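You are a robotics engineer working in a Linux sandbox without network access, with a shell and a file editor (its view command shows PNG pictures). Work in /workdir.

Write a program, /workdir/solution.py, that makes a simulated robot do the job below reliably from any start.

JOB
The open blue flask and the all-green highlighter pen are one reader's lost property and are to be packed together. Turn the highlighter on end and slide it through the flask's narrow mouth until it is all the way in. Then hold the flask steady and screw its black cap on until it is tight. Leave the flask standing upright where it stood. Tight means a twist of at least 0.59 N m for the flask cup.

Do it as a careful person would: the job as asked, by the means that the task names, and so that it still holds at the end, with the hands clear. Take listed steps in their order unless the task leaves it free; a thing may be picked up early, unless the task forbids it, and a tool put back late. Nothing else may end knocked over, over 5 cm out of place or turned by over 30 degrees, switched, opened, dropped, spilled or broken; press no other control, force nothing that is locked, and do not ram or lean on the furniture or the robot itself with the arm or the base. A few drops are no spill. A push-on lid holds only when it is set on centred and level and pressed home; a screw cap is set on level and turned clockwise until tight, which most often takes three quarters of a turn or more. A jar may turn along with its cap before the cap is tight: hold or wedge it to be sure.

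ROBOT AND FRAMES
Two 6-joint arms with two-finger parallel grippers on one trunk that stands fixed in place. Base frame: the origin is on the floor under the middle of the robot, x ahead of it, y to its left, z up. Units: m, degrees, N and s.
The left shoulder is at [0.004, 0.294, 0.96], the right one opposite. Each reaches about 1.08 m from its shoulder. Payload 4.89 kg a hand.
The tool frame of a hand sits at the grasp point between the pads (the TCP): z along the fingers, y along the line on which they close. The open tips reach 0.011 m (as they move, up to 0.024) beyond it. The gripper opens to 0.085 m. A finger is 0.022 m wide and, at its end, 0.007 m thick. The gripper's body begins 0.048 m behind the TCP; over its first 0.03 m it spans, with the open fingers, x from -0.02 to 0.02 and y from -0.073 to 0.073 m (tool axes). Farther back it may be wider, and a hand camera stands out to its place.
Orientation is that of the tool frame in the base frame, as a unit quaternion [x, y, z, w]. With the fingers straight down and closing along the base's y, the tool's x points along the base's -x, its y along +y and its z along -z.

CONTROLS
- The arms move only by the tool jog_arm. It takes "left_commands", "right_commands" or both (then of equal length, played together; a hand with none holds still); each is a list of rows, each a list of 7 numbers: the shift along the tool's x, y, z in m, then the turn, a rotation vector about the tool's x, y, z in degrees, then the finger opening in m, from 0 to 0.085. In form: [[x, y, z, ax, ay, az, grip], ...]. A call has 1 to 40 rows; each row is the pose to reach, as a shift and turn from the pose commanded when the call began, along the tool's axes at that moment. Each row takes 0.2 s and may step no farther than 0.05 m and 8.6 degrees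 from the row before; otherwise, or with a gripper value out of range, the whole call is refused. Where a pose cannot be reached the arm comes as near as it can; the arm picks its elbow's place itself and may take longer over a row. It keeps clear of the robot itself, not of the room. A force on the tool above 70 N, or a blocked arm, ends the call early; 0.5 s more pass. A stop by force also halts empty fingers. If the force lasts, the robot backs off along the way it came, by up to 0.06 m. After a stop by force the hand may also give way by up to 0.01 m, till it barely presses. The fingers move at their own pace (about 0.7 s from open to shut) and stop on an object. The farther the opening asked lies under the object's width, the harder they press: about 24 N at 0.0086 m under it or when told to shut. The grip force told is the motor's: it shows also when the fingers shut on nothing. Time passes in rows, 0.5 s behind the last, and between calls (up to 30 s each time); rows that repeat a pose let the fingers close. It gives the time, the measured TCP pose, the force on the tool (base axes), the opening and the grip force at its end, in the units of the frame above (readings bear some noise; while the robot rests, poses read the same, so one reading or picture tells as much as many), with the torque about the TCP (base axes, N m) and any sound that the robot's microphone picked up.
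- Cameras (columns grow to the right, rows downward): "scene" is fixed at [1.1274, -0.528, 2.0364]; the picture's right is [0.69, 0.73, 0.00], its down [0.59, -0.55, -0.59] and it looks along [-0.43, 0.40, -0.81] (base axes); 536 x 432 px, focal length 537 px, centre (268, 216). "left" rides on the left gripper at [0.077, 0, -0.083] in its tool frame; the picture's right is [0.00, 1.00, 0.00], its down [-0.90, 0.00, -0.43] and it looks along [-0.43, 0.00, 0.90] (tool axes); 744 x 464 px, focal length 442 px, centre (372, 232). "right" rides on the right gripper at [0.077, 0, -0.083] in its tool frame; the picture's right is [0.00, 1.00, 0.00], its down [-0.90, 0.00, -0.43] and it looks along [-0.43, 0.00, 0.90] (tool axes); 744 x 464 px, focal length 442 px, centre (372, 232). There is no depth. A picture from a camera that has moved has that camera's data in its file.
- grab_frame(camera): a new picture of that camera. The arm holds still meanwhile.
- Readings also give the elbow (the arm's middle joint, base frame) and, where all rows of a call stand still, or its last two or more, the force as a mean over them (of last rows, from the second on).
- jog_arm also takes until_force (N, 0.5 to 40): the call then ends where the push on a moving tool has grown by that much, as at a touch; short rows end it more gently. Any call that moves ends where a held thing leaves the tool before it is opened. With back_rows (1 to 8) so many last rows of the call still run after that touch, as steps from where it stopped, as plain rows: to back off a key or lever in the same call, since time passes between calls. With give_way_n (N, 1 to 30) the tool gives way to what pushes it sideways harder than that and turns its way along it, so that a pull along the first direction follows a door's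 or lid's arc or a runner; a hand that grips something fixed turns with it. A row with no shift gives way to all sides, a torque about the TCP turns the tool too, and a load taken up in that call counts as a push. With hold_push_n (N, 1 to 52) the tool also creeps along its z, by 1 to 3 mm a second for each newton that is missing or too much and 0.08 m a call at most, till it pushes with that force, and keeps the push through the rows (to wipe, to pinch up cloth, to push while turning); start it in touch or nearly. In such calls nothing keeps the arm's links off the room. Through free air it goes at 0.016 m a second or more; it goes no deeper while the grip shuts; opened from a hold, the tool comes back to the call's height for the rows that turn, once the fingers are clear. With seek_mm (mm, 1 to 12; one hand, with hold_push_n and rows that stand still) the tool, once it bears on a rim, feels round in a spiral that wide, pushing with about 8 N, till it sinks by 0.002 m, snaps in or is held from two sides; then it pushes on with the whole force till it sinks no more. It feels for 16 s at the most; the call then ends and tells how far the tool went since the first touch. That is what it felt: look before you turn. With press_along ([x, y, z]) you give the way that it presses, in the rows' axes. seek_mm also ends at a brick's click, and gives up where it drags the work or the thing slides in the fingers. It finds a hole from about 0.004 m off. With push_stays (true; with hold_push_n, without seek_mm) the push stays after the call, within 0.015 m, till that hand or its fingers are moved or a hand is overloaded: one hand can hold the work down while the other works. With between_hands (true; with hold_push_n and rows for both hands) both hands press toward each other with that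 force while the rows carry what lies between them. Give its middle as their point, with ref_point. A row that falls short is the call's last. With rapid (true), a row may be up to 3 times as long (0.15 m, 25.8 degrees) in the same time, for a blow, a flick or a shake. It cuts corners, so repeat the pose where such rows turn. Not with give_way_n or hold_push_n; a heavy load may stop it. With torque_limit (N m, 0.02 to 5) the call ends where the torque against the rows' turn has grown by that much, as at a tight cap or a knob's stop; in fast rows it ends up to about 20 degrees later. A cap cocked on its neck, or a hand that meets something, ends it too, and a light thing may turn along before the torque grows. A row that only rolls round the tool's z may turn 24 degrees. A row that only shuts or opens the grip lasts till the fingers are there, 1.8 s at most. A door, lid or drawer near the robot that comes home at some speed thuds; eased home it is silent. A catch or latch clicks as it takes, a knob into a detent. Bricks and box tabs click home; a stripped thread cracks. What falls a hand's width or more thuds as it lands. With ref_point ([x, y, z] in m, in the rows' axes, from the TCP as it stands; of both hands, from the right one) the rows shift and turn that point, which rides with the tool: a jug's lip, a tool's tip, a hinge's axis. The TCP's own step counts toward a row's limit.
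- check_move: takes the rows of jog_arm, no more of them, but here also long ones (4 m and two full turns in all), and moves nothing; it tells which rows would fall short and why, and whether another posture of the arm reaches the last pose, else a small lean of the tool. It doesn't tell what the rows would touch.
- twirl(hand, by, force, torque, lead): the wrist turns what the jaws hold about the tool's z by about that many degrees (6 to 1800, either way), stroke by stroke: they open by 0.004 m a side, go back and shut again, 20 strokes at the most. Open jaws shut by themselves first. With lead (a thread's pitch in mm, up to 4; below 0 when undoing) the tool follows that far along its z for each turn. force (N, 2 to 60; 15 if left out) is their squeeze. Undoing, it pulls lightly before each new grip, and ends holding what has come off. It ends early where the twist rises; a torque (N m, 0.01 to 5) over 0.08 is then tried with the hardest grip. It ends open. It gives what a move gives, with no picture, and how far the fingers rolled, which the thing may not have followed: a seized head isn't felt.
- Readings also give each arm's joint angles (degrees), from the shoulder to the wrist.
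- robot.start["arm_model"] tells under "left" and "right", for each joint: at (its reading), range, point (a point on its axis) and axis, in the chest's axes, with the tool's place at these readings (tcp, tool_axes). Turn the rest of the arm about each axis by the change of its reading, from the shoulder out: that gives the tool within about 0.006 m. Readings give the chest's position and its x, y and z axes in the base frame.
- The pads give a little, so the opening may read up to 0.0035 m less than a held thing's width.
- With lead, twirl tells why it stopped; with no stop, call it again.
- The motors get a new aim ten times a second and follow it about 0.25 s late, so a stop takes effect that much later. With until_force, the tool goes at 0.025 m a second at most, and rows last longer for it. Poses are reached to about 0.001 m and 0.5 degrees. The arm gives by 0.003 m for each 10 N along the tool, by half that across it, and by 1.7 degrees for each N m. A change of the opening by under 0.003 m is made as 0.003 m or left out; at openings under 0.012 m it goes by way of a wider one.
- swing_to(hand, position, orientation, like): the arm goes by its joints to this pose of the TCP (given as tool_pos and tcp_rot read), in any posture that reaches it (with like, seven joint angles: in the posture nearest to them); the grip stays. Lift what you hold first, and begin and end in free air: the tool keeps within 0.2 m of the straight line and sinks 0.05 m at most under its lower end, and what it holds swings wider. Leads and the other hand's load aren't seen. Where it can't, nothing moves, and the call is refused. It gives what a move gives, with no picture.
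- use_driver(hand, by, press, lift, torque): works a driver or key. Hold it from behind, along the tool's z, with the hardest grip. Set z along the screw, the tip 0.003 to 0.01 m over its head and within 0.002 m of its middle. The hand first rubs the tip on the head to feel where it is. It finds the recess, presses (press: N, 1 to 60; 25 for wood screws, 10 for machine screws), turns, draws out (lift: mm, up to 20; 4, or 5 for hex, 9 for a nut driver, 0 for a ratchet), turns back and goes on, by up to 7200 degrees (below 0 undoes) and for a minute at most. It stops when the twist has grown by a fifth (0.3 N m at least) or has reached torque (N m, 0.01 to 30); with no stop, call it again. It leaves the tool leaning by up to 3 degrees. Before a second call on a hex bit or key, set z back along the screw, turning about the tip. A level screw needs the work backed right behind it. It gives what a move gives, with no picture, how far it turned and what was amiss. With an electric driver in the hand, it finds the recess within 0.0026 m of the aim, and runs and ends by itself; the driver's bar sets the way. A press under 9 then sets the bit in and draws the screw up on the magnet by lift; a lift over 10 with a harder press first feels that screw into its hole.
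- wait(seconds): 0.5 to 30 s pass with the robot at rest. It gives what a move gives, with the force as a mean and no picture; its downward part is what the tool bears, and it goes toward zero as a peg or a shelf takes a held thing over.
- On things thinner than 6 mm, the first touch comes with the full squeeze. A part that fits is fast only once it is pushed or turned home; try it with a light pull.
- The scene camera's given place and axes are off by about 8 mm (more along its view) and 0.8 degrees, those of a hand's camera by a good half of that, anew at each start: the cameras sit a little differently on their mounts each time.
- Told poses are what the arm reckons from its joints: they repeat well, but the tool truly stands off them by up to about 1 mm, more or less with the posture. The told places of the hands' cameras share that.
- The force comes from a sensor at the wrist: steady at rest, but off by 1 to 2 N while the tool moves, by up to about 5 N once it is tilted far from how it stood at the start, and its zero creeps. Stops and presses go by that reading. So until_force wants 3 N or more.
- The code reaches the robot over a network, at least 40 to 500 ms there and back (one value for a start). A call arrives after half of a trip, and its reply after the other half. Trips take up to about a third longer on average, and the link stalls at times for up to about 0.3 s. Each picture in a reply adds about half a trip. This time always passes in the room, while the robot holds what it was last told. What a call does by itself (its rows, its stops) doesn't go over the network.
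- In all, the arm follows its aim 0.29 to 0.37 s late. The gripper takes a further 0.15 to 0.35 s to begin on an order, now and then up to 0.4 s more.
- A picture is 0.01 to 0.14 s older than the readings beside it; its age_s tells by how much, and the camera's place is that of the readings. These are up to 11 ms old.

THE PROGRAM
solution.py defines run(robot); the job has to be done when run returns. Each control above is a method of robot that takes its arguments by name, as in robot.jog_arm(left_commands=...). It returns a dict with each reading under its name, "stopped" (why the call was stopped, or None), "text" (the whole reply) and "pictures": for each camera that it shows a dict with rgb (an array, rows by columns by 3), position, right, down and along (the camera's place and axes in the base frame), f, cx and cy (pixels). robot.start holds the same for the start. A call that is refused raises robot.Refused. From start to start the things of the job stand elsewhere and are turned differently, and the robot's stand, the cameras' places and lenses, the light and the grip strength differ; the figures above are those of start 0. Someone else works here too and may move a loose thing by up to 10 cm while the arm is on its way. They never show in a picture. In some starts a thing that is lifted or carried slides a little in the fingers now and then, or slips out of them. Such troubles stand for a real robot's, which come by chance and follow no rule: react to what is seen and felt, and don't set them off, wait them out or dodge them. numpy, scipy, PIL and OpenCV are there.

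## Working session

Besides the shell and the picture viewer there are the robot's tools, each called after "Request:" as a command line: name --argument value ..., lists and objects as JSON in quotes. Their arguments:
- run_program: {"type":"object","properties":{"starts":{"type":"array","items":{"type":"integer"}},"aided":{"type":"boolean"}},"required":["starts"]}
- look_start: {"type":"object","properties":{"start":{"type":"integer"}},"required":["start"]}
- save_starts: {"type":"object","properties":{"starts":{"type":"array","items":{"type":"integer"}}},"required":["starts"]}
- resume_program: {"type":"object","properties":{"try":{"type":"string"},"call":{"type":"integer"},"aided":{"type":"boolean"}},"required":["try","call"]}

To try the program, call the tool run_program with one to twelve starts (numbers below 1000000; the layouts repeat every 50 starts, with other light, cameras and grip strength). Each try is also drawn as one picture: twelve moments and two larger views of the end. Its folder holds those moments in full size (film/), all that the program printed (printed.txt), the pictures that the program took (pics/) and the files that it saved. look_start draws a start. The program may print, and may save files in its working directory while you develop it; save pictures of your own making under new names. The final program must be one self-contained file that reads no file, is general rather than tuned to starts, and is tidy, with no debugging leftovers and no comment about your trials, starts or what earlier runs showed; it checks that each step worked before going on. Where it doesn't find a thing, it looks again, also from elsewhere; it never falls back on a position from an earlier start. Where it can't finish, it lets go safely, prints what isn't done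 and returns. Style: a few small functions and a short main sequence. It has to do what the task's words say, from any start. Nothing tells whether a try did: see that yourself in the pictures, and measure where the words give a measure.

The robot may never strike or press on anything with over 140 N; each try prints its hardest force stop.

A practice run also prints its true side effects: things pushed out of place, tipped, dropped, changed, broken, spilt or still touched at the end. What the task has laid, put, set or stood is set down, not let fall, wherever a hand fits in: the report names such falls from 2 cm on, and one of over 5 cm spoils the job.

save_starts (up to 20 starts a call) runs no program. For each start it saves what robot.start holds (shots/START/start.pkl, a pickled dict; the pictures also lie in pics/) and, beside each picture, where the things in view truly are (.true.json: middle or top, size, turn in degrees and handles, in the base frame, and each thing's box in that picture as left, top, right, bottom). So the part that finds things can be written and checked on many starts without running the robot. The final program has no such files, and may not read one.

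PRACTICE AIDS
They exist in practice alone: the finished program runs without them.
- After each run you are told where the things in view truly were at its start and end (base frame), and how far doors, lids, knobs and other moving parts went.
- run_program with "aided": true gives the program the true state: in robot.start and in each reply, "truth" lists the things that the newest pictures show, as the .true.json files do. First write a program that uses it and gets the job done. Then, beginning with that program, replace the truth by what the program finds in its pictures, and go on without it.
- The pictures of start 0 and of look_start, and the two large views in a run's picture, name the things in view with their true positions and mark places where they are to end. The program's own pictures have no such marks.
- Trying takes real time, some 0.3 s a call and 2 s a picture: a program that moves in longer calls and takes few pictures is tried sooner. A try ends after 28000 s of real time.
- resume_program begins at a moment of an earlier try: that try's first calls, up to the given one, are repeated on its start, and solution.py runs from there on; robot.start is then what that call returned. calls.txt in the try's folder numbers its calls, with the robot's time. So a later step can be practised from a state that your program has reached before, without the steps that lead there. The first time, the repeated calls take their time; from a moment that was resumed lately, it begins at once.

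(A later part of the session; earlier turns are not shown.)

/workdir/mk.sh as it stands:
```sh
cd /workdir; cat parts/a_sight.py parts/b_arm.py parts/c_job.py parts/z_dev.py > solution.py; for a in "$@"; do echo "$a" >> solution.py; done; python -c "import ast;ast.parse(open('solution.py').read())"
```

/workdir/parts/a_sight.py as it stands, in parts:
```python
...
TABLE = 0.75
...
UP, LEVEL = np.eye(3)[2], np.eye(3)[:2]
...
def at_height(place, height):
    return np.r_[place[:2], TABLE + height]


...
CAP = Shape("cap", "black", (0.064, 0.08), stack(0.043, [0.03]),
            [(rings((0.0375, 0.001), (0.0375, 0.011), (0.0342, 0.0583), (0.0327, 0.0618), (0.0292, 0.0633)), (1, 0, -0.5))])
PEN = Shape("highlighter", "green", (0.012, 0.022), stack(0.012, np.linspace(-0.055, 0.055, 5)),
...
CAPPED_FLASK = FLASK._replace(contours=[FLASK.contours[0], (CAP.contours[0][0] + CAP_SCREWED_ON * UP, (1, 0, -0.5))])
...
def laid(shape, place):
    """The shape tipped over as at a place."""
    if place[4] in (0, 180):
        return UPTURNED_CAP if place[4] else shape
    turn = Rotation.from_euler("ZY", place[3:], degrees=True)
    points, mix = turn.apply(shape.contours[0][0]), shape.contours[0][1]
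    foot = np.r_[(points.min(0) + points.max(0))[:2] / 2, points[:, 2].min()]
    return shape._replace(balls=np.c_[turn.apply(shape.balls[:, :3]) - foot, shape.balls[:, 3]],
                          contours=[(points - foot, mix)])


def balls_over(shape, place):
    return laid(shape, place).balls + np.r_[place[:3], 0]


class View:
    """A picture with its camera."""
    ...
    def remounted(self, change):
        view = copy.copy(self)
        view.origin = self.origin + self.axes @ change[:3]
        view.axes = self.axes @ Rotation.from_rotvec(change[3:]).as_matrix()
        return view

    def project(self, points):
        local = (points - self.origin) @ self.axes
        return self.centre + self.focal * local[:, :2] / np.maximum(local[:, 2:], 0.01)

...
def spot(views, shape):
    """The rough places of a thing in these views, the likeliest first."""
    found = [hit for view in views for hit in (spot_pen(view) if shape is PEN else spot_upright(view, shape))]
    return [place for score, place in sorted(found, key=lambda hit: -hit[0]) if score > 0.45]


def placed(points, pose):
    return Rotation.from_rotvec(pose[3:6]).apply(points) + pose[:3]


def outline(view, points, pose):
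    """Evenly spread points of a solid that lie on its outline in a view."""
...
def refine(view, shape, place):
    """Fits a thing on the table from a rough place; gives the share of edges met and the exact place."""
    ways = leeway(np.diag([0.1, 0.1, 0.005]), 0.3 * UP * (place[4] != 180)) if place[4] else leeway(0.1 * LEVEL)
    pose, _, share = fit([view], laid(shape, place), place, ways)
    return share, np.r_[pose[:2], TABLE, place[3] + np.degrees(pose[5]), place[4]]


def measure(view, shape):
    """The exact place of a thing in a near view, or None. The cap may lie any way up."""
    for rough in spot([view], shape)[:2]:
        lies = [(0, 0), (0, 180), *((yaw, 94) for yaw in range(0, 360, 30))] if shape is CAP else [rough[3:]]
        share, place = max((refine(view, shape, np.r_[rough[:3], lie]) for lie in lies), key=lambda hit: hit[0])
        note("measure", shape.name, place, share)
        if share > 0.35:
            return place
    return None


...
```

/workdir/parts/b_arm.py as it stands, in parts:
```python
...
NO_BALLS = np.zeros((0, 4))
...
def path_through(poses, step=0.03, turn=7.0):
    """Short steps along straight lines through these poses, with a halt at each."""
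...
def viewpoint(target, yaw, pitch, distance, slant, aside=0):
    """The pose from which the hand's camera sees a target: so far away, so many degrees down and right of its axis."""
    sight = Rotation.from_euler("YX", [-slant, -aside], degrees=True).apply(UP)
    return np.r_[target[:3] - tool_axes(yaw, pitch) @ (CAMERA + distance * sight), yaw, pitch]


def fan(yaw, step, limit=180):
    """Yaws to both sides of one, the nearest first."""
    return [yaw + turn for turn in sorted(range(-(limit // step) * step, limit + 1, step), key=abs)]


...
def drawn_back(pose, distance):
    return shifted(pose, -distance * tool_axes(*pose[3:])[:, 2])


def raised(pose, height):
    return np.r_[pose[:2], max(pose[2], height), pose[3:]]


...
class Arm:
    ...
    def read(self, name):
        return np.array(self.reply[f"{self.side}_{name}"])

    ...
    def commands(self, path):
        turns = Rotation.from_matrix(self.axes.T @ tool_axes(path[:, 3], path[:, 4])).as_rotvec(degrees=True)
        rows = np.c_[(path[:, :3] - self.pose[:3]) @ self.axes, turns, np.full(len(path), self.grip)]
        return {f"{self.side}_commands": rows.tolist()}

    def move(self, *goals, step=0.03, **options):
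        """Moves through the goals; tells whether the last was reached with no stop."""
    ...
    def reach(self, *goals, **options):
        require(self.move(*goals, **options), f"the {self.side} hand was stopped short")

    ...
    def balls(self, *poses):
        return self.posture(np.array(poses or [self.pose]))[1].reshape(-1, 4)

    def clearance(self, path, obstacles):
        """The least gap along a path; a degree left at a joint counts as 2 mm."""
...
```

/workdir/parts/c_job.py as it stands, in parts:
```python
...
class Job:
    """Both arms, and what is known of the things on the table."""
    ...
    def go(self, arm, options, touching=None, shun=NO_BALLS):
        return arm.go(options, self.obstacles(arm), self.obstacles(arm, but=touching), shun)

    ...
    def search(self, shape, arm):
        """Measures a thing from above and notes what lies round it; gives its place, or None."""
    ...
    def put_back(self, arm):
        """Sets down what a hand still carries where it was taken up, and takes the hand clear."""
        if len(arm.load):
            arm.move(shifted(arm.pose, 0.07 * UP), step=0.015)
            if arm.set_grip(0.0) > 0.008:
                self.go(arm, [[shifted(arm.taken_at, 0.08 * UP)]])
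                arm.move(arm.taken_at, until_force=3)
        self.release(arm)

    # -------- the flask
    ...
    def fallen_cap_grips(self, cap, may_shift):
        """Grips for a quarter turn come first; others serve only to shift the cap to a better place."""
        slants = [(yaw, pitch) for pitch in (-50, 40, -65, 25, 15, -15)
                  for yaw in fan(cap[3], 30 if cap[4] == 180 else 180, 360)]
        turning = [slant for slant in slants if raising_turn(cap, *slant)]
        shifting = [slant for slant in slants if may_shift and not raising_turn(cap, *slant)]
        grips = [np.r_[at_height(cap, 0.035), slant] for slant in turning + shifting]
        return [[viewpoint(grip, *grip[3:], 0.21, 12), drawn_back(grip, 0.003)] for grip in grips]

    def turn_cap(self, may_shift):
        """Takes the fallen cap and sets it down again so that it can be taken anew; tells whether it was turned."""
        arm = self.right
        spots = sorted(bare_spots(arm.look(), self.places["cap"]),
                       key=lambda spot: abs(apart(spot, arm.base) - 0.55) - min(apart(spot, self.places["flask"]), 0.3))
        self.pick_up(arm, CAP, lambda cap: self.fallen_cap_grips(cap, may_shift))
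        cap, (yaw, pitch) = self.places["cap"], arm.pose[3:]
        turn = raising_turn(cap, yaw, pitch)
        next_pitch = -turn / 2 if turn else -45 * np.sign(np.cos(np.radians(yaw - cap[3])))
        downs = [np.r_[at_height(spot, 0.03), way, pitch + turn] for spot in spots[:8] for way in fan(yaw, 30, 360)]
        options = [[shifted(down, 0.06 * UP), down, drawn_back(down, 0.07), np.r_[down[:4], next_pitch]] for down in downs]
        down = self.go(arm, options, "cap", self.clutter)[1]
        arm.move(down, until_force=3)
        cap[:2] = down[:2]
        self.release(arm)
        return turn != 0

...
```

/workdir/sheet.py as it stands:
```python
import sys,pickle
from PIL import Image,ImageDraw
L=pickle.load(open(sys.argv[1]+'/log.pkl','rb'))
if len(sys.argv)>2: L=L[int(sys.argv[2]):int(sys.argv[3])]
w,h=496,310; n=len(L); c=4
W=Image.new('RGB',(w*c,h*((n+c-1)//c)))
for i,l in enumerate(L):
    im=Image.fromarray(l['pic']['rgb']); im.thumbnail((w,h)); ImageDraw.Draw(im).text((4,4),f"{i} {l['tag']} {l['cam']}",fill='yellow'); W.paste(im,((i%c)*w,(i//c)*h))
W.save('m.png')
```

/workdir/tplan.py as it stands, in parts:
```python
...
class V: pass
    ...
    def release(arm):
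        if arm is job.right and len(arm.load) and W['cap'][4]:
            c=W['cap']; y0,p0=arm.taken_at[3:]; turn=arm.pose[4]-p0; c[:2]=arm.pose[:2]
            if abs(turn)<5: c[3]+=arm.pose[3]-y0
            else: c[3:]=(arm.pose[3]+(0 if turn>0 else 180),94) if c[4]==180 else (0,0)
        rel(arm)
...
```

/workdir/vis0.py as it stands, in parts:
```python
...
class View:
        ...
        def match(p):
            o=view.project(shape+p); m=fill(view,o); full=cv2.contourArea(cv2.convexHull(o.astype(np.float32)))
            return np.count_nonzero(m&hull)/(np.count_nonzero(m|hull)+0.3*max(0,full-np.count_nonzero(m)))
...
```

View /workdir/runs/021_start13/film.png

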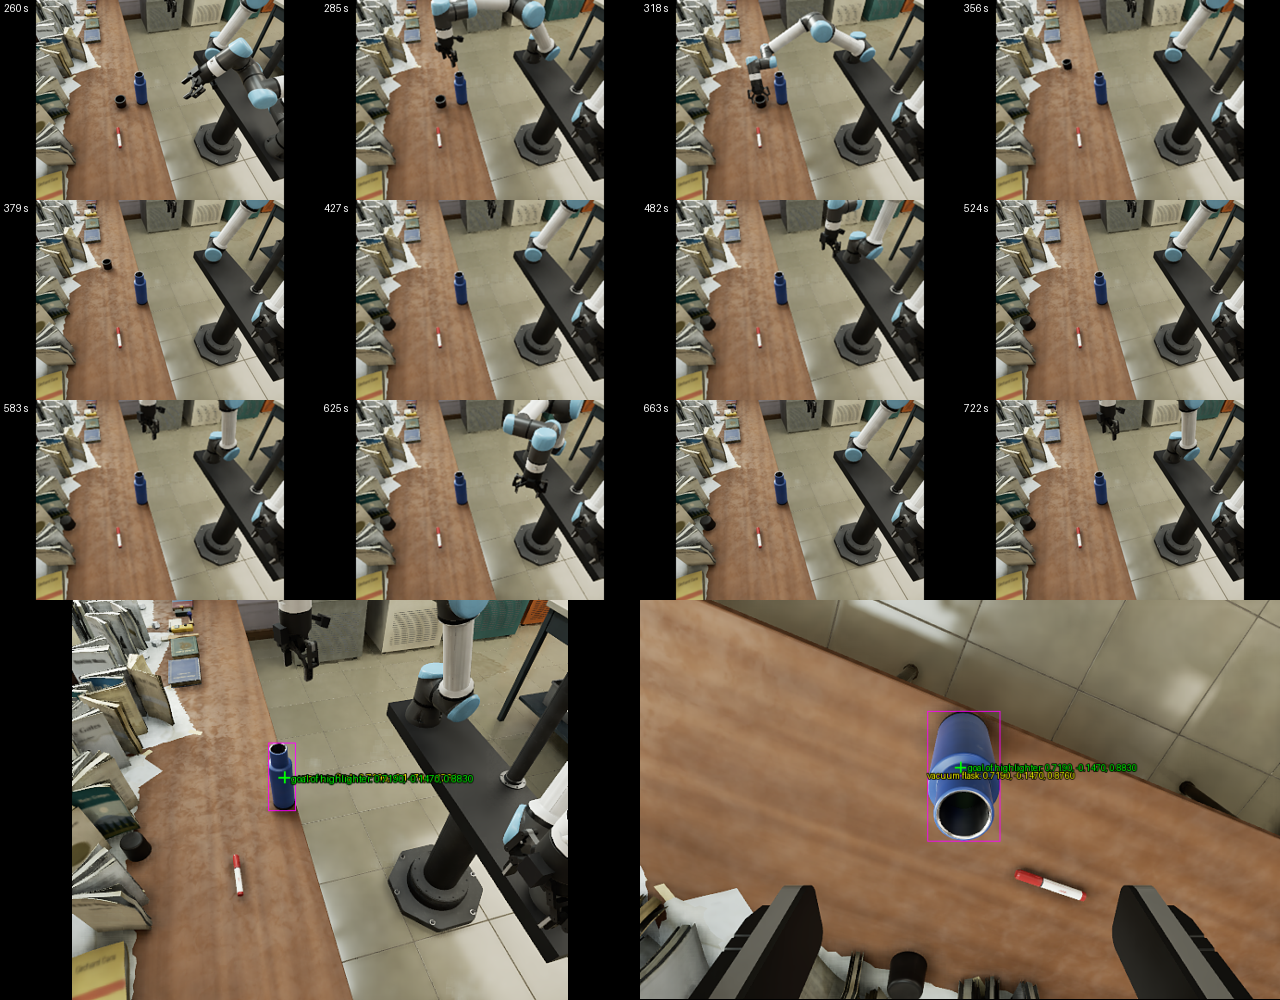

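```bash
cd /workdir && cat > tslip.py <<'E'
import glob,re,sys
for d in sorted(glob.glob('runs/0[1-9]*_start*')):
    if int(d[5:8])<int(sys.argv[1]): continue
    try: L=open(d+'/notes.txt').read().split('\n')
    except: continue
    out=[];t0=None;ev=False
    for l in L:
        m=re.match(r'\[(\d+)\|(\d+)\]',l)
        if not m: continue
        t=int(m[2])
        if re.search(r'\] grasp (highlighter|cap)',l): t0=t; out.append('|'+l.split()[2][:3])
        elif t0 and 'left the tool' in l: out.append(f'SLIP@{t-t0}'); t0=None; ev=True
        elif t0 and 'not in the fingers' in l: out.append(f'LOST@{t-t0}'); t0=None; ev=True
        elif t0 and (' down [' in l or 'HEARD' in l or 'put_back' in l): out.append(f'ok@{t-t0}'); t0=None
    if ev: print(d[5:],*out)
E
python tslip.py 10
cat parts/a_sight.py parts/b_arm.py parts/c_job.py parts/z_dev.py > solution.py; cat >> solution.py <<'E'
def inner(robot):
    job = Job(robot); arm = job.right
    job.places['flask'] = np.array([0.7197, -0.146, 0.75, 0, 0]); job.flask_shape = CAPPED_FLASK
    for way in (1, -1):
        path = path_through([arm.pose, arm.pose + [0, 0, 0, 150 * way, 0], arm.pose + [0, 0, 0, -170 * way, 0]])
        rows = np.array(arm.commands(path[::3])['right_commands'])
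        r = robot.check_move(right_commands=rows.tolist()); print(way, arm.read('joint angles')[6], r['text'][:200])
    arm.reach(arm.pose + [0, 0, 0, 120, 0])
    path = path_through([arm.pose, arm.pose + [0, 0, 0, -240, 20]])
    rows = np.array(arm.commands(path[::2])['right_commands']); print(rows[:, 5].round())
    print('wrapped', robot.check_move(right_commands=rows.tolist())['text'][:200])
    for k in range(1, len(rows)):
        if rows[k, 3:6] @ rows[k - 1, 3:6] < -8100: rows[k, 3:6] *= 1 - 360 / np.linalg.norm(rows[k, 3:6])
    print('unwrapped', robot.check_move(right_commands=rows.tolist())['text'][:200])
    job.go(arm, [[np.r_[0.7197, -0.146, 1.08, 0, 0]]], 'flask')
    arm.move(np.r_[0.7197, -0.146, 0.945, 0, 0], until_force=3)
    print('palm', 0.75 + 0.265 - arm.pose[2], arm.reply['stopped'])
E
```

```text
016_start1 |hig SLIP@2 |hig ok@23 |cap ok@37
016_start11 |hig ok@25 |cap SLIP@2
016_start12 |hig SLIP@11 |hig SLIP@8
017_start12 |hig ok@25 |cap SLIP@2 |cap ok@14 |cap ok@14
017_start13 |hig SLIP@12 |hig ok@24 |cap SLIP@5
017_start45 |hig SLIP@7 |hig SLIP@2 |hig ok@25
018_start13 |hig SLIP@12 |hig ok@24 |cap SLIP@5 |cap ok@15
021_start13 |cap SLIP@15 |cap SLIP@10
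```

Request:
resume_program --try "018_start13" --call 276

```text
start 13: the program crashed; ended at 533 s after 3 calls; force stops 0; side effects: none; picture: runs/022_start13/film.png
truly, at the start (base frame, m): highlighter middle [0.79, 0.34, 0.758], turned -51.0 degrees; vacuum flask middle [0.719, -0.147, 0.876], turned 82.0 degrees
truly, at the end (base frame, m): highlighter middle [0.718, -0.148, 0.819], turned -64.0 degrees; vacuum flask middle [0.72, -0.146, 0.876], turned 77.0 degrees; flask cup middle [0.72, -0.146, 0.982], turned -94.0 degrees
1 -108.6 right hand would fall short: row 4, 5, 6, 7, 8, 9, 10, 11, 12, 13 (row 4: joint 3 at its end (1 is at the shoulder); short by 0.001 m and 17.0 degrees; another posture of the arm reaches the last pose
-1 -108.6 right hand would fall short: row 19, 20, 21, 22, 23, 24 (row 19: joint 3 at its end (1 is at the shoulder); short by 0.002 m and 21.0 degrees; another posture of the arm reaches the last pose)
Traceback (most recent call last):
  File "solution.py", line 986, in run
    inner(Spy(robot))
    ~~~~~^^^^^^^^^^^^
  File "solution.py", line 996, in inner
    arm.reach(arm.pose + [0, 0, 0, 120, 0])
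    ~~~~~~~~~^^^^^^^^^^^^^^^^^^^^^^^^^^^^^^
  File "solution.py", line 403, in reach
    require(self.move(*goals, **options), f"the {self.side} hand was stopped short")
    ~~~~~~~^^^^^^^^^^^^^^^^^^^^^^^^^^^^^^^^^^^^^^^^^^^^^^^^^^^^^^^^^^^^^^^^^^^^^^^^^
  File "solution.py", line 28, in require
    raise Trouble(complaint)
<run_path>.Trouble: the right hand was stopped short
```

```bash
cd /workdir && cat parts/a_sight.py parts/b_arm.py parts/c_job.py parts/z_dev.py > solution.py; cat >> solution.py <<'E'
def inner(robot):
    job = Job(robot); arm = job.right
    job.places['flask'] = np.array([0.7197, -0.146, 0.75, 0, 0]); job.flask_shape = CAPPED_FLASK
    arm.move(np.r_[0.62, -0.42, 1.18, 20, 0])
    path = path_through([arm.pose, arm.pose + [0, 0, 0, -240, 20]])
    print('model', arm.clearance(path, NO_BALLS), arm.read('joint angles'))
    rows = np.array(arm.commands(path[::2])['right_commands']); print(rows[:, 5].round())
    print('wrapped', robot.check_move(right_commands=rows.tolist())['text'][:200])
    for k in range(1, len(rows)):
        if rows[k, 3:6] @ rows[k - 1, 3:6] < -8100: rows[k, 3:6] *= 1 - 360 / np.linalg.norm(rows[k, 3:6])
    print('unwrapped', robot.check_move(right_commands=rows.tolist())['text'][:200])
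    job.go(arm, [[np.r_[0.7197, -0.146, 1.08, 0, 0]]], 'flask')
    arm.move(np.r_[0.7197, -0.146, 0.945, 0, 0], until_force=3)
    print('palm', 0.75 + 0.265 - arm.pose[2], arm.reply['stopped'])
E
```

```text
(no output)
```

Request:
resume_program --try "018_start13" --call 276 --aided true

```text
start 13: the program ran to its end; ended at 544 s after 6 calls; force stops 0; side effects: left vacuum flask/cap is still touched; picture: runs/023_start13/film.png
truly, at the start (base frame, m): highlighter middle [0.79, 0.34, 0.758], turned -51.0 degrees; vacuum flask middle [0.719, -0.147, 0.876], turned 82.0 degrees
truly, at the end (base frame, m): vacuum flask middle [0.72, -0.146, 0.877], turned 77.0 degrees; flask cup middle [0.72, -0.146, 0.982], turned -94.0 degrees; marker pen middle [0.908, 0.1, 0.759], turned -90.0 degrees
model -1.0 [-13.8   7.2   0.   76.9  84.2  90.  -33.8]
[   7.   21.   34.   48.   62.   75.   89.  103.  116.  130.  143.  157.  170. -173. -160. -146. -132. -119.]
wrapped right hand would fall short: row 14, 15, 16 (row 14: joint 6 at its end (1 is at the shoulder); short by 0.001 m and 31.0 degrees; another posture of the arm reaches the last pose)
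unwrapped right hand would fall short: row 16, 17, 18 (row 16: joint 6 at its end (1 is at the shoulder); short by 0.001 m and 4.0 degrees; another posture of the arm reaches the last pose)
palm 0.04280000000000017 stopped in row 5 (right hand): the force on the tool changed by as much as was asked; the commanded pose now lies on the row's line, as far along as the tool got
```

```bash
cd /workdir && python - <<'E'
def sub(f,a,b):
    s=open(f).read(); assert s.count(a)==1,(f,a,s.count(a)); open(f,'w').write(s.replace(a,b))
def cut(f,a,b,new):
    s=open(f).read(); i=s.index(a); j=s.index(b,i); open(f,'w').write(s[:i]+new+s[j:])
A,B,C,T='parts/a_sight.py','parts/b_arm.py','parts/c_job.py','tplan.py'
sub(B,'''        rows = np.c_[(path''','''        for before, turn in zip(turns, turns[1:]):
            if np.linalg.norm(turn - before) > 180:
                turn *= 1 - 360 / np.linalg.norm(turn)
        rows = np.c_[(path''')
sub(C,'''        grips = [np.r_[at_height(cap, 0.035), slant] for slant in turning + shifting]
        return [[viewpoint(grip, *grip[3:], 0.21, 12), drawn_back(grip, 0.003)] for grip in grips]''','''        grips = [np.r_[at_height(cap, 0.032), slant] for slant in turning + shifting]
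        return [[viewpoint(grip, *grip[3:], 0.21, 12), grip] for grip in grips]''')
cut(C,"        downs = [np.r_[at_height(spot","        self.release(arm)\n        return turn",'''        downs = [np.r_[at_height(spot, 0.026), way, pitch + turn] for spot in spots[:8] for way in fan(yaw, 30, 360)]
        options = [[arm.pose, np.r_[at_height(down, 0.1), down[3], 0], raised(down, TABLE + 0.06), down,
                    drawn_back(down, 0.07), np.r_[down[:4], next_pitch]] for down in downs]
        _, upright, above, down, *_ = self.go(arm, options, "cap", self.clutter)
        arm.reach(upright, above)
        arm.move(down, until_force=3)
        cap[:2] = down[:2]
''')
E
export OMP_NUM_THREADS=1; time python tplan.py 2 0.1 CU | cut -c1-200; echo; python tplan.py 3 0.17 CS | cut -c1-200; sh mk.sh "Job.pack_pen = lambda s: None"
```

```text
17 F[ 0.82 -0.14] pack_pen(77,-20) slide_pe(0,70) turn_cap(-2,40) turn_cap(-2,40) turn_cap(FAIL) the right hand finds no clear way P[   0.69    0.36 -105.37] C[  0.71  -0.47 354.35  94.  ]
26 F[ 0.77 -0.28]  pack_pen(13,-20) slide_pe(-0,70) turn_cap(FAIL) the right hand finds no clear way P[0.69 0.38 9.93] C[  0.93  -0.4  313.26  94.  ]
44 F[ 0.77 -0.26]  pack_pen(-26,-20) slide_pe(0,70) turn_cap(4,40) turn_cap(4,40) turn_cap(FAIL) the right hand finds no clear way P[  0.67   0.37 -32.33] C[  0.68  -0.56 350.87  94.  ]
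real	1m25.462s
user	2m42.052s
sys	0m1.387s
```

Request:
resume_program --try "017_start13" --call 129 --aided true

```text
start 13: the program ran to its end; ended at 590 s after 166 calls; force stops 0; side effects: none; picture: runs/024_start13/film.png
truly, at the start (base frame, m): highlighter middle [0.79, 0.34, 0.758], turned -51.0 degrees; vacuum flask middle [0.719, -0.147, 0.876], turned 82.0 degrees
truly, at the end (base frame, m): vacuum flask middle [0.719, -0.147, 0.876], turned 77.0 degrees
Done: the highlighter is in the flask and the cap is tight.
```

```bash
cd /workdir; grep -v " turn " runs/024_start13/notes.txt | cut -c1-170 | sed -n 15,62p; python sheet.py runs/024_start13 6 18
```

```text
[23|303] measure cap [  0.863   -0.1501   0.75     0.     180.    ] 0.8292
[27|311] go right approach [ 0.863 -0.203  0.897 90.    40.   ]
[28|311] measure cap [  0.8637  -0.1511   0.75     0.     180.    ] 0.7042
[30|318] unmoved cap 0.0917 [0.0001 0.0018 0.     0.     0.    ]
[31|321]   T held flask cup [-0.9605  0.1063  1.19  ] tilt 180 pitch 39.8 z 0.783
[31|321] grasp cap 0.0724
[34|325] go right turn_cap [ 0.864 -0.151  0.842 89.737 39.69 ]
[35|330]   T held flask cup [-5.2248  0.2912  7.0083] tilt 88 pitch -50.2 z 0.801
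[36|332] STOP stopped in row 2 (right hand): the force on the tool changed by as much as 
[37|334]   T MOVED flask cup [ 0.813 -0.46   0.786] yaw -30.0 tilt 90 from [ 0.808 -0.457  0.788] L [0.4202, 0.5003, 1.18] R [0.8094, -0.4556, 0.7961]
[38|336]   T MOVED flask cup [ 0.815 -0.461  0.786] yaw -29.0 tilt 90 from [ 0.813 -0.46   0.786] L [0.4201, 0.5004, 1.18] R [0.8363, -0.4083, 0.8414]
[41|344] go right park [ 0.42 -0.5   1.18  0.    0.  ]
[44|350] go right look_down_on [ 0.726 -0.451  1.139 -2.703  0.   ]
[45|350] measure cap [  0.8164  -0.4573   0.75   153.6482  94.    ] 0.5333
[49|358] go right approach [  0.769  -0.434   0.897 -26.352  40.   ]
[50|358] measure cap [  0.8114  -0.4528   0.75   244.481   94.    ] 0.4083
[53|367] go right approach [   0.762   -0.557    0.835 -115.519  -50.   ]
[54|367] measure cap [  0.8177  -0.4583   0.75   241.3087  94.    ] 0.5167
[55|374]   T MOVED flask cup [ 0.817 -0.457  0.786] yaw -29.0 tilt 90 from [ 0.815 -0.461  0.786] L [0.4201, 0.5004, 1.18] R [0.8175, -0.4589, 0.7831]
[56|374] unmoved cap 0.2167 [0.0038 0.0059 0.     0.4777 0.    ]
[57|377]   T held flask cup [ 2.94    0.5175 -0.8596] tilt 90 pitch -49.8 z 0.786
[57|377] grasp cap 0.076
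[60|382] go right turn_cap [   0.818   -0.459    0.842 -115.403  -49.863]
[62|388] STOP stopped in row 3 (right hand): the force on the tool changed by as much as 
[67|400] go right park [ 0.42 -0.5   1.18  0.    0.  ]
[70|406] go right look_down_on [ 0.672 -0.498  1.139 -7.278  0.   ]
[71|406] measure cap [ 0.7561 -0.5062  0.75    0.      0.    ] 0.975
[73|412] go right watch_flask [ 0.536 -0.325  1.172 90.    30.   ]
[74|412] measure flask [ 0.7197 -0.1465  0.75    0.      0.    ] 0.7042
[78|422] go left approach [  0.639  -0.108   0.911 -25.65   70.   ]
[79|422] measure flask [ 0.7197 -0.1464  0.75    0.      0.    ] 0.7021
[81|428] unmoved flask 0.6708 [0. 0. 0. 0. 0.]
[82|430] grasp flask 0.0732
[86|440] go right approach [ 0.754 -0.506  0.892 -7.059  0.   ]
[87|440] measure cap [ 0.7564 -0.5065  0.75    0.      0.    ] 0.8583
[89|446] unmoved cap 0.225 [-0.0002  0.      0.      0.      0.    ]
[90|448]   T held flask cup [0.0326 0.2865 1.9018] tilt 0 pitch -0.1 z 0.783
[90|448] grasp cap 0.0736
[94|458] go right over_flask [ 0.775 -0.144  1.099  2.525 -0.136]
[95|458] stage [ 0.7194 -0.1471  0.75  ] 0.7104
[98|465] STOP stopped in row 4 (right hand): the force on the tool changed by as much as 
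[98|465] down [ 0.0001 -0.0002  0.007 ]
[105|481]   T held flask cup [ 0.1838 -0.1307  0.6994] tilt 0 pitch 0.1 z 0.986
[135|531]   T held flask cup [-0.2973  0.0351  2.6001] tilt 0 pitch -0.0 z 0.983
[142|540]   T held flask cup [-0.1236  0.0687  0.1001] tilt 0 pitch 0.1 z 0.982
[154|563] go right park [ 0.42 -0.5   1.18  0.    0.  ]
[160|578] go left park [0.42 0.5  1.18 0.   0.  ]
[163|585] go right watch_flask [ 0.719 -0.351  1.2   90.    30.   ]
```

View /workdir/m.png

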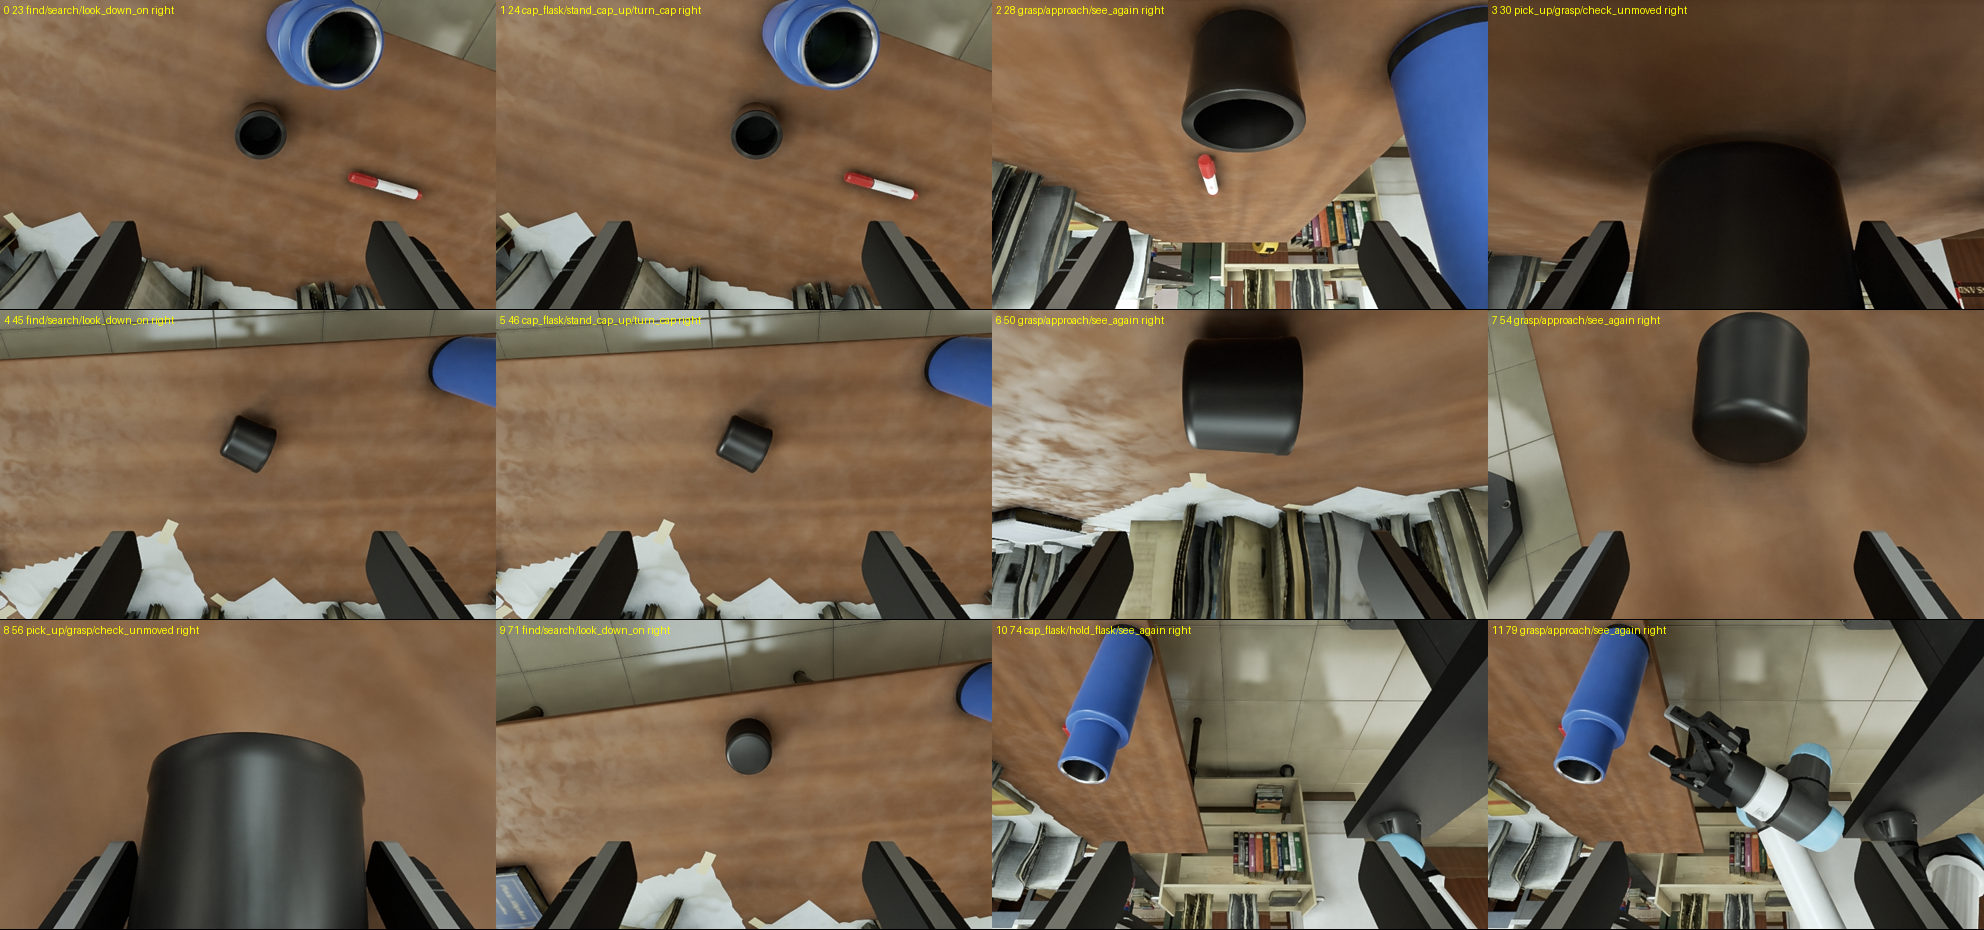

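```bash
cd /workdir && cat > tside.py <<'E'
import pickle,glob,numpy as np
from PIL import Image
np.set_printoptions(precision=3,suppress=True,linewidth=200)
def note(*a): pass
exec(open('parts/a_sight.py').read())
L={l['tag'].split()[0]:l for l in pickle.load(open(f'runs/024_start13/log.pkl','rb'))}
W=Image.new('RGB',(1800,600))
for i,n in enumerate(('45','50','54')):
    l=L[n]; v=View(l['pic']).remounted(l['mount']); T={t['name']:t for t in l['truth']}; c=np.array(T['flask cup']['centre']); print(T['flask cup'])
    R=Rotation.from_euler('ZY',[241,90],degrees=True); pts=R.apply(CAP.contours[0][0]-0.033*UP)
    im=l['pic']['rgb'].copy(); pose=np.r_[c,0,0,0]; px=v.project(placed(outline(v,pts,pose),pose))
    m=px.mean(0); h=np.abs(px-m).max()*1.3; k=600/(2*h)
    im=cv2.warpAffine(im,np.array([[k,0,300-k*m[0]],[0,k,300-k*m[1]]]),(600,600),flags=cv2.INTER_CUBIC)
    for q in (px-m)*k+300: cv2.circle(im,tuple(int(round(x)) for x in q),1,(0,255,0),-1)
    W.paste(Image.fromarray(im),(600*i,0))
W.save('m.png')
E
OMP_NUM_THREADS=1 python tside.py | cut -c1-300
```

```text
{'name': 'flask cup', 'centre': [0.815, -0.461, 0.786], 'size': [0.074, 0.072, 0.066], 'yaw': -29.0, 'tilt': 90, 'foot_top_z': [0.742, 0.83]}
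{'name': 'flask cup', 'centre': [0.815, -0.461, 0.786], 'size': [0.074, 0.072, 0.066], 'yaw': -29.0, 'tilt': 90, 'foot_top_z': [0.742, 0.83]}
{'name': 'flask cup', 'centre': [0.815, -0.461, 0.786], 'size': [0.074, 0.072, 0.066], 'yaw': -29.0, 'tilt': 90, 'foot_top_z': [0.742, 0.83]}
```

View /workdir/m.png

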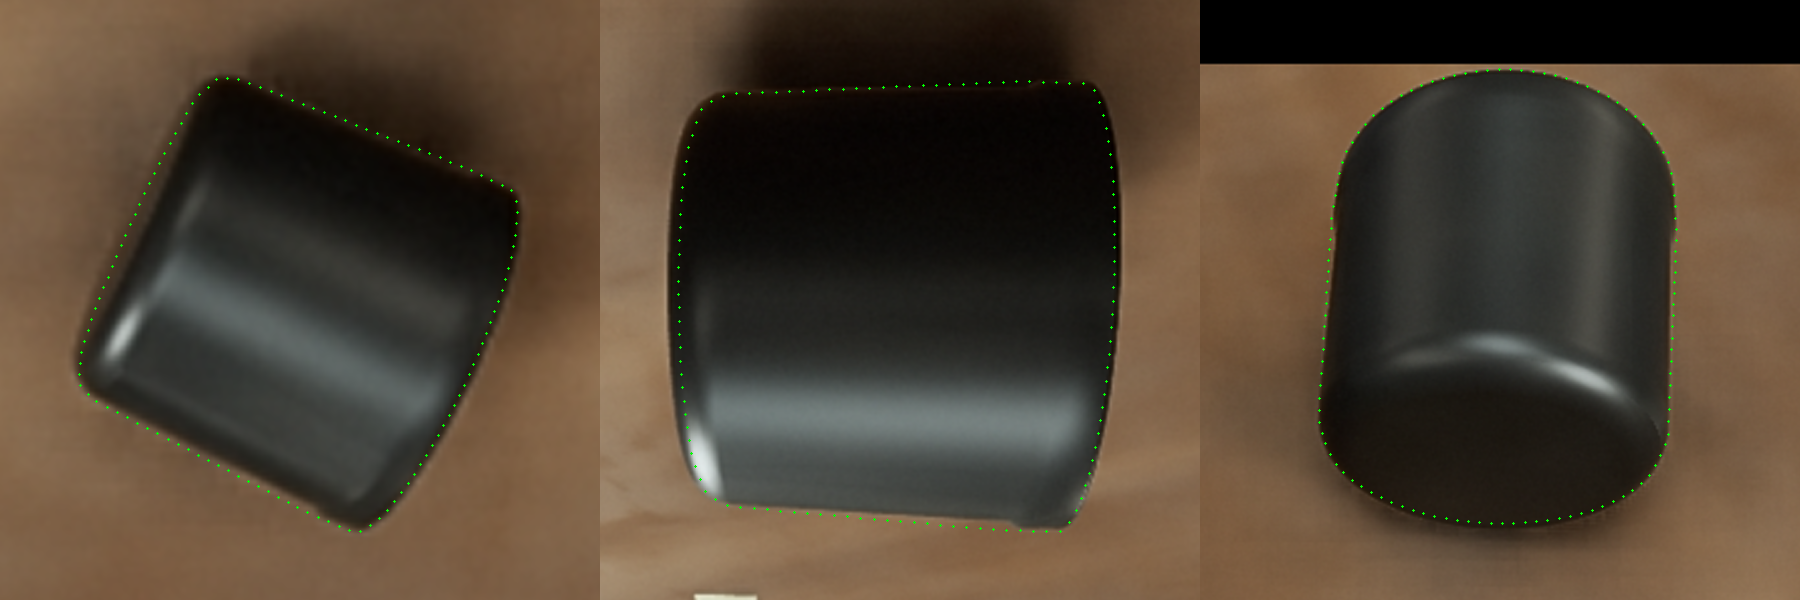

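```bash
cd /workdir && python - <<'E'
def sub(f,a,b):
    s=open(f).read(); assert s.count(a)==1,(f,a,s.count(a)); open(f,'w').write(s.replace(a,b))
A='parts/a_sight.py'
sub(A,'''(0.0327, 0.0618), (0.0292, 0.0633)), (1, 0, -0.5))])''','''(0.0327, 0.0618), (0.0292, 0.0636),
                    (0.015, 0.0655)), (1, 0, -0.5))])''')
sub(A,'(yaw, 94) for','(yaw, 90) for')
E
sed -i 's/,94)/,90)/g; s/,94$/,90/' tplan.py
cat > tcap.py <<'E'
import pickle,glob,sys,numpy as np
from multiprocessing import Pool
np.set_printoptions(precision=2,suppress=True,linewidth=200)
def note(*a): pass
exec(open('parts/a_sight.py').read())
def one(d):
    out=[]
    for l in pickle.load(open(d+'/log.pkl','rb')):
        T={t['name']:t for t in l['truth'] or []}
        if l['cam']!='right' or 'flask cup' not in T or not ('stand_cap' in l['tag'] or 'search' in l['tag'] or 'see_again' in l['tag']): continue
        v=View(l['pic']).remounted(l['mount']); t=T['flask cup']; c=np.array(t['centre'])
        if c[2]>0.79 or np.abs(v.project(c[None])[0]-v.centre).max()>200 or np.linalg.norm(v.origin-c)>0.52: continue
        for rough in spot([v],CAP)[:1]:
            lies=[(0, 0), (0, 180), *((yaw, 90) for yaw in range(0, 360, 30))]
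            r=sorted((refine(v,CAP,np.r_[rough[:3],lie]) for lie in lies),key=lambda h:-h[0])
            s,p=r[0]; other=[h for h in r if h[1][4]!=p[4] or (p[4]==90 and np.cos(np.radians(h[1][3]-p[3]))<0.9)][0]
            out.append(f"{d[5:]} {l['tag'].split()[0]} tilt {t['tilt']} yaw {t['yaw']} -> {p[3:]} {s:.2f} err {(p[:2]-c[:2])*1000} other {other[1][3:]} {other[0]:.2f}")
    return out
with Pool(4) as p:
    for o in p.map(one,sorted(sum((glob.glob(f'runs/{a}*') for a in sys.argv[1:]),[]))):
        for x in o: print(x)
E
OMP_NUM_THREADS=1 python tcap.py 024 017_start2 017_start11
```

```text
017_start11 58 tilt 0 yaw -90.0 -> [0. 0.] 0.93 err [-0.09 -0.54] other [183.02  90.  ] 0.34
017_start11 75 tilt 0 yaw -90.0 -> [0. 0.] 0.86 err [-0.36 -0.27] other [205.45  90.  ] 0.27
017_start20 81 tilt 0 yaw -90.0 -> [0. 0.] 0.95 err [ 0.76 -0.68] other [207.54  90.  ] 0.34
017_start20 97 tilt 0 yaw -90.0 -> [0. 0.] 0.91 err [ 0.12 -0.41] other [241.49  90.  ] 0.26
017_start22 56 tilt 0 yaw -90.0 -> [0. 0.] 0.96 err [-0.15  0.34] other [ 5.9 90. ] 0.36
017_start22 71 tilt 0 yaw -90.0 -> [0. 0.] 0.82 err [-0.2 -0.4] other [185.53  90.  ] 0.30
017_start24 81 tilt 0 yaw -90.0 -> [0. 0.] 0.99 err [0.31 0.29] other [211.69  90.  ] 0.38
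017_start24 86 tilt 0 yaw -90.0 -> [0. 0.] 0.72 err [ 0.6  -0.54] other [336.99  90.  ] 0.37
024_start13 23 tilt 180 yaw 62.0 -> [  0. 180.] 0.83 err [ 0.05 -0.09] other [68.66 90.  ] 0.33
024_start13 24 tilt 180 yaw 62.0 -> [  0. 180.] 0.82 err [ 0.09 -0.16] other [124.72  90.  ] 0.34
024_start13 28 tilt 180 yaw 62.0 -> [  0. 180.] 0.70 err [ 0.66 -1.12] other [114.92  90.  ] 0.27
024_start13 45 tilt 90 yaw -29.0 -> [240.78  90.  ] 0.68 err [1.3  4.82] other [60.47 90.  ] 0.51
024_start13 46 tilt 90 yaw -29.0 -> [240.66  90.  ] 0.68 err [1.37 4.74] other [155.15  90.  ] 0.52
024_start13 50 tilt 90 yaw -29.0 -> [240.96  90.  ] 0.57 err [-1.8   4.69] other [61.98 90.  ] 0.38
024_start13 54 tilt 90 yaw -29.0 -> [240.9  90. ] 0.66 err [2.85 2.7 ] other [53.1 90. ] 0.37
024_start13 71 tilt 0 yaw -101.0 -> [0. 0.] 0.97 err [ 0.12 -0.2 ] other [ 1.21 90.  ] 0.35
024_start13 87 tilt 0 yaw -101.0 -> [0. 0.] 0.86 err [ 0.43 -0.49] other [  0. 180.] 0.25
```

```bash
cd /workdir && python - <<'E'
def sub(f,a,b):
    s=open(f).read(); assert s.count(a)==1,(f,a,s.count(a)); open(f,'w').write(s.replace(a,b))
def cut(f,a,b,new):
    s=open(f).read(); i=s.index(a); j=s.index(b,i); open(f,'w').write(s[:i]+new+s[j:])
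A='parts/a_sight.py'
cut(A,'    turn = Rotation.from_euler("ZY", place[3:]','def balls_over','''    turn, (points, mix) = Rotation.from_euler("ZY", place[3:], degrees=True), shape.contours[0]
    middle, lift = (points.min(0) + points.max(0)) / 2, points[:, 0].max() * UP
    return shape._replace(balls=np.c_[turn.apply(shape.balls[:, :3] - middle) + lift, shape.balls[:, 3]],
                          contours=[(turn.apply(points - middle) + lift, mix)])


''')
E
OMP_NUM_THREADS=1 python tcap.py 024 | grep "tilt 90"; sh mk.sh
```

```text
024_start13 45 tilt 90 yaw -29.0 -> [240.83  90.  ] 0.68 err [0.35 0.83] other [60.45 90.  ] 0.51
024_start13 46 tilt 90 yaw -29.0 -> [240.73  90.  ] 0.68 err [0.42 0.75] other [60.74 90.  ] 0.52
024_start13 50 tilt 90 yaw -29.0 -> [240.96  90.  ] 0.57 err [-4.76  1.84] other [61.87 90.  ] 0.38
024_start13 54 tilt 90 yaw -29.0 -> [240.92  90.  ] 0.66 err [-0.09 -0.12] other [53.13 90.  ] 0.36
```

Request:
run_program --starts '[17,35,37,38,45,12,16,18,19,21,23,25]' --aided true

```text
start 17: the program ran to its end; ended at 301 s after 146 calls; force stops 0; side effects: none; picture: runs/025_start17/film.png
truly, at the start (base frame, m): highlighter middle [0.69, 0.357, 0.758], turned 31.0 degrees; vacuum flask middle [0.824, -0.141, 0.876], turned 114.0 degrees
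truly, at the end (base frame, m): highlighter middle [0.823, -0.14, 0.819], turned -35.0 degrees; vacuum flask middle [0.824, -0.14, 0.876], turned 112.0 degrees
Done: the highlighter is in the flask and the cap is tight.

start 35: the program ran to its end; ended at 562 s after 306 calls; force stops 0; side effects: none; picture: runs/025_start35/film.png
truly, at the start (base frame, m): highlighter middle [0.763, 0.324, 0.758], turned 144.0 degrees; vacuum flask middle [0.846, -0.052, 0.876], turned -36.0 degrees
truly, at the end (base frame, m): highlighter middle [0.844, -0.054, 0.819], turned -34.0 degrees; vacuum flask middle [0.846, -0.052, 0.876], turned -36.0 degrees
Trouble: the right hand was stopped short
Trouble: the cap is not to be seen
Trouble: the cap is not to be seen
Trouble: the cap is not to be seen
Trouble: the cap is not to be seen
Trouble: the cap is not to be seen
Not done: setting the cap on; screwing the cap tight

start 37: the program ran to its end; ended at 367 s after 179 calls; force stops 0; side effects: none; picture: runs/025_start37/film.png
truly, at the start (base frame, m): highlighter middle [0.404, 0.563, 0.758], turned 47.0 degrees; vacuum flask middle [0.428, 0.323, 0.876], turned 68.0 degrees
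truly, at the end (base frame, m): highlighter middle [0.428, 0.32, 0.819], turned -72.0 degrees; vacuum flask middle [0.427, 0.323, 0.876], turned 67.0 degrees
Trouble: the highlighter has been moved
Done: the highlighter is in the flask and the cap is tight.

start 38: the program ran to its end; ended at 345 s after 177 calls; force stops 0; side effects: none; picture: runs/025_start38/film.png
truly, at the start (base frame, m): highlighter middle [0.82, 0.313, 0.758], turned 92.0 degrees; vacuum flask middle [0.76, 0.012, 0.876], turned 90.0 degrees
truly, at the end (base frame, m): highlighter middle [0.747, 0.014, 0.819], turned -6.0 degrees; vacuum flask middle [0.76, 0.013, 0.876], turned 89.0 degrees
Trouble: the highlighter has been moved
Done: the highlighter is in the flask and the cap is tight.

start 45: the program ran to its end; ended at 332 s after 172 calls; force stops 0; side effects: none; picture: runs/025_start45/film.png
truly, at the start (base frame, m): highlighter middle [0.771, 0.311, 0.758], turned 44.0 degrees; vacuum flask middle [0.772, 0.082, 0.876], turned 144.0 degrees
truly, at the end (base frame, m): highlighter middle [0.773, 0.084, 0.819], turned -80.0 degrees; vacuum flask middle [0.772, 0.082, 0.876], turned 141.0 degrees
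Trouble: the highlighter has been moved
Done: the highlighter is in the flask and the cap is tight.

start 12: the program ran to its end; ended at 332 s after 167 calls; force stops 0; side effects: none; picture: runs/025_start12/film.png
truly, at the start (base frame, m): highlighter middle [0.411, 0.292, 0.758], turned 18.0 degrees; vacuum flask middle [0.619, -0.05, 0.876], turned -90.0 degrees
truly, at the end (base frame, m): highlighter middle [0.621, -0.06, 0.819], turned -103.0 degrees; vacuum flask middle [0.62, -0.05, 0.876], turned -91.0 degrees
Trouble: the highlighter has been moved
Done: the highlighter is in the flask and the cap is tight.

start 16: the program ran to its end; ended at 361 s after 170 calls; force stops 0; side effects: none; picture: runs/025_start16/film.png
truly, at the start (base frame, m): highlighter middle [0.306, 0.097, 0.758], turned -47.0 degrees; vacuum flask middle [0.274, -0.089, 0.876], turned -63.0 degrees
truly, at the end (base frame, m): highlighter middle [0.276, -0.096, 0.819], turned -62.0 degrees; vacuum flask middle [0.276, -0.09, 0.876], turned -62.0 degrees
Trouble: the highlighter has been moved
Done: the highlighter is in the flask and the cap is tight.

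start 18: the program ran to its end; ended at 320 s after 146 calls; force stops 0; side effects: none; picture: runs/025_start18/film.png
truly, at the start (base frame, m): highlighter middle [0.336, 0.307, 0.758], turned 20.0 degrees; vacuum flask middle [0.395, -0.229, 0.876], turned -90.0 degrees
truly, at the end (base frame, m): highlighter middle [0.398, -0.229, 0.819], turned -45.0 degrees; vacuum flask middle [0.396, -0.228, 0.876], turned -89.0 degrees
Done: the highlighter is in the flask and the cap is tight.

start 19: the program ran to its end; ended at 445 s after 202 calls; force stops 0; side effects: none; picture: runs/025_start19/film.png
truly, at the start (base frame, m): highlighter middle [0.364, 0.444, 0.758], turned -86.0 degrees; vacuum flask middle [0.418, -0.137, 0.876], turned 144.0 degrees
truly, at the end (base frame, m): highlighter middle [0.417, -0.134, 0.819], turned -13.0 degrees; vacuum flask middle [0.417, -0.132, 0.876], turned 134.0 degrees; flask cup middle [0.417, -0.132, 0.982], turned -153.0 degrees
Trouble: the highlighter has been moved
Trouble: the left hand was stopped short
Done: the highlighter is in the flask and the cap is tight.

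start 21: the program ran to its end; ended at 303 s after 141 calls; force stops 0; side effects: none; picture: runs/025_start21/film.png
truly, at the start (base frame, m): highlighter middle [0.345, 0.024, 0.758], turned 52.0 degrees; vacuum flask middle [0.37, -0.141, 0.876], turned -179.0 degrees
truly, at the end (base frame, m): highlighter middle [0.37, -0.141, 0.819], turned -74.0 degrees; vacuum flask middle [0.37, -0.14, 0.876], turned -180.0 degrees; flask cup middle [0.37, -0.14, 0.982], turned -135.0 degrees
Done: the highlighter is in the flask and the cap is tight.

start 23: the program ran to its end; ended at 300 s after 143 calls; force stops 0; side effects: none; picture: runs/025_start23/film.png
truly, at the start (base frame, m): highlighter middle [0.289, 0.27, 0.758], turned -39.0 degrees; vacuum flask middle [0.378, -0.071, 0.876], turned -105.0 degrees
truly, at the end (base frame, m): highlighter middle [0.379, -0.075, 0.819], turned -78.0 degrees; vacuum flask middle [0.377, -0.071, 0.876], turned -106.0 degrees
Done: the highlighter is in the flask and the cap is tight.

start 25: the program ran to its end; ended at 373 s after 186 calls; force stops 0; side effects: none; picture: runs/025_start25/film.png
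truly, at the start (base frame, m): highlighter middle [0.64, 0.377, 0.758], turned -153.0 degrees; vacuum flask middle [0.655, -0.23, 0.876], turned -75.0 degrees
truly, at the end (base frame, m): highlighter middle [0.652, -0.225, 0.819], turned -40.0 degrees; vacuum flask middle [0.656, -0.229, 0.876], turned -77.0 degrees; flask cup middle [0.656, -0.229, 0.982], turned -149.0 degrees
Trouble: the right hand was stopped short
Done: the highlighter is in the flask and the cap is tight.
```

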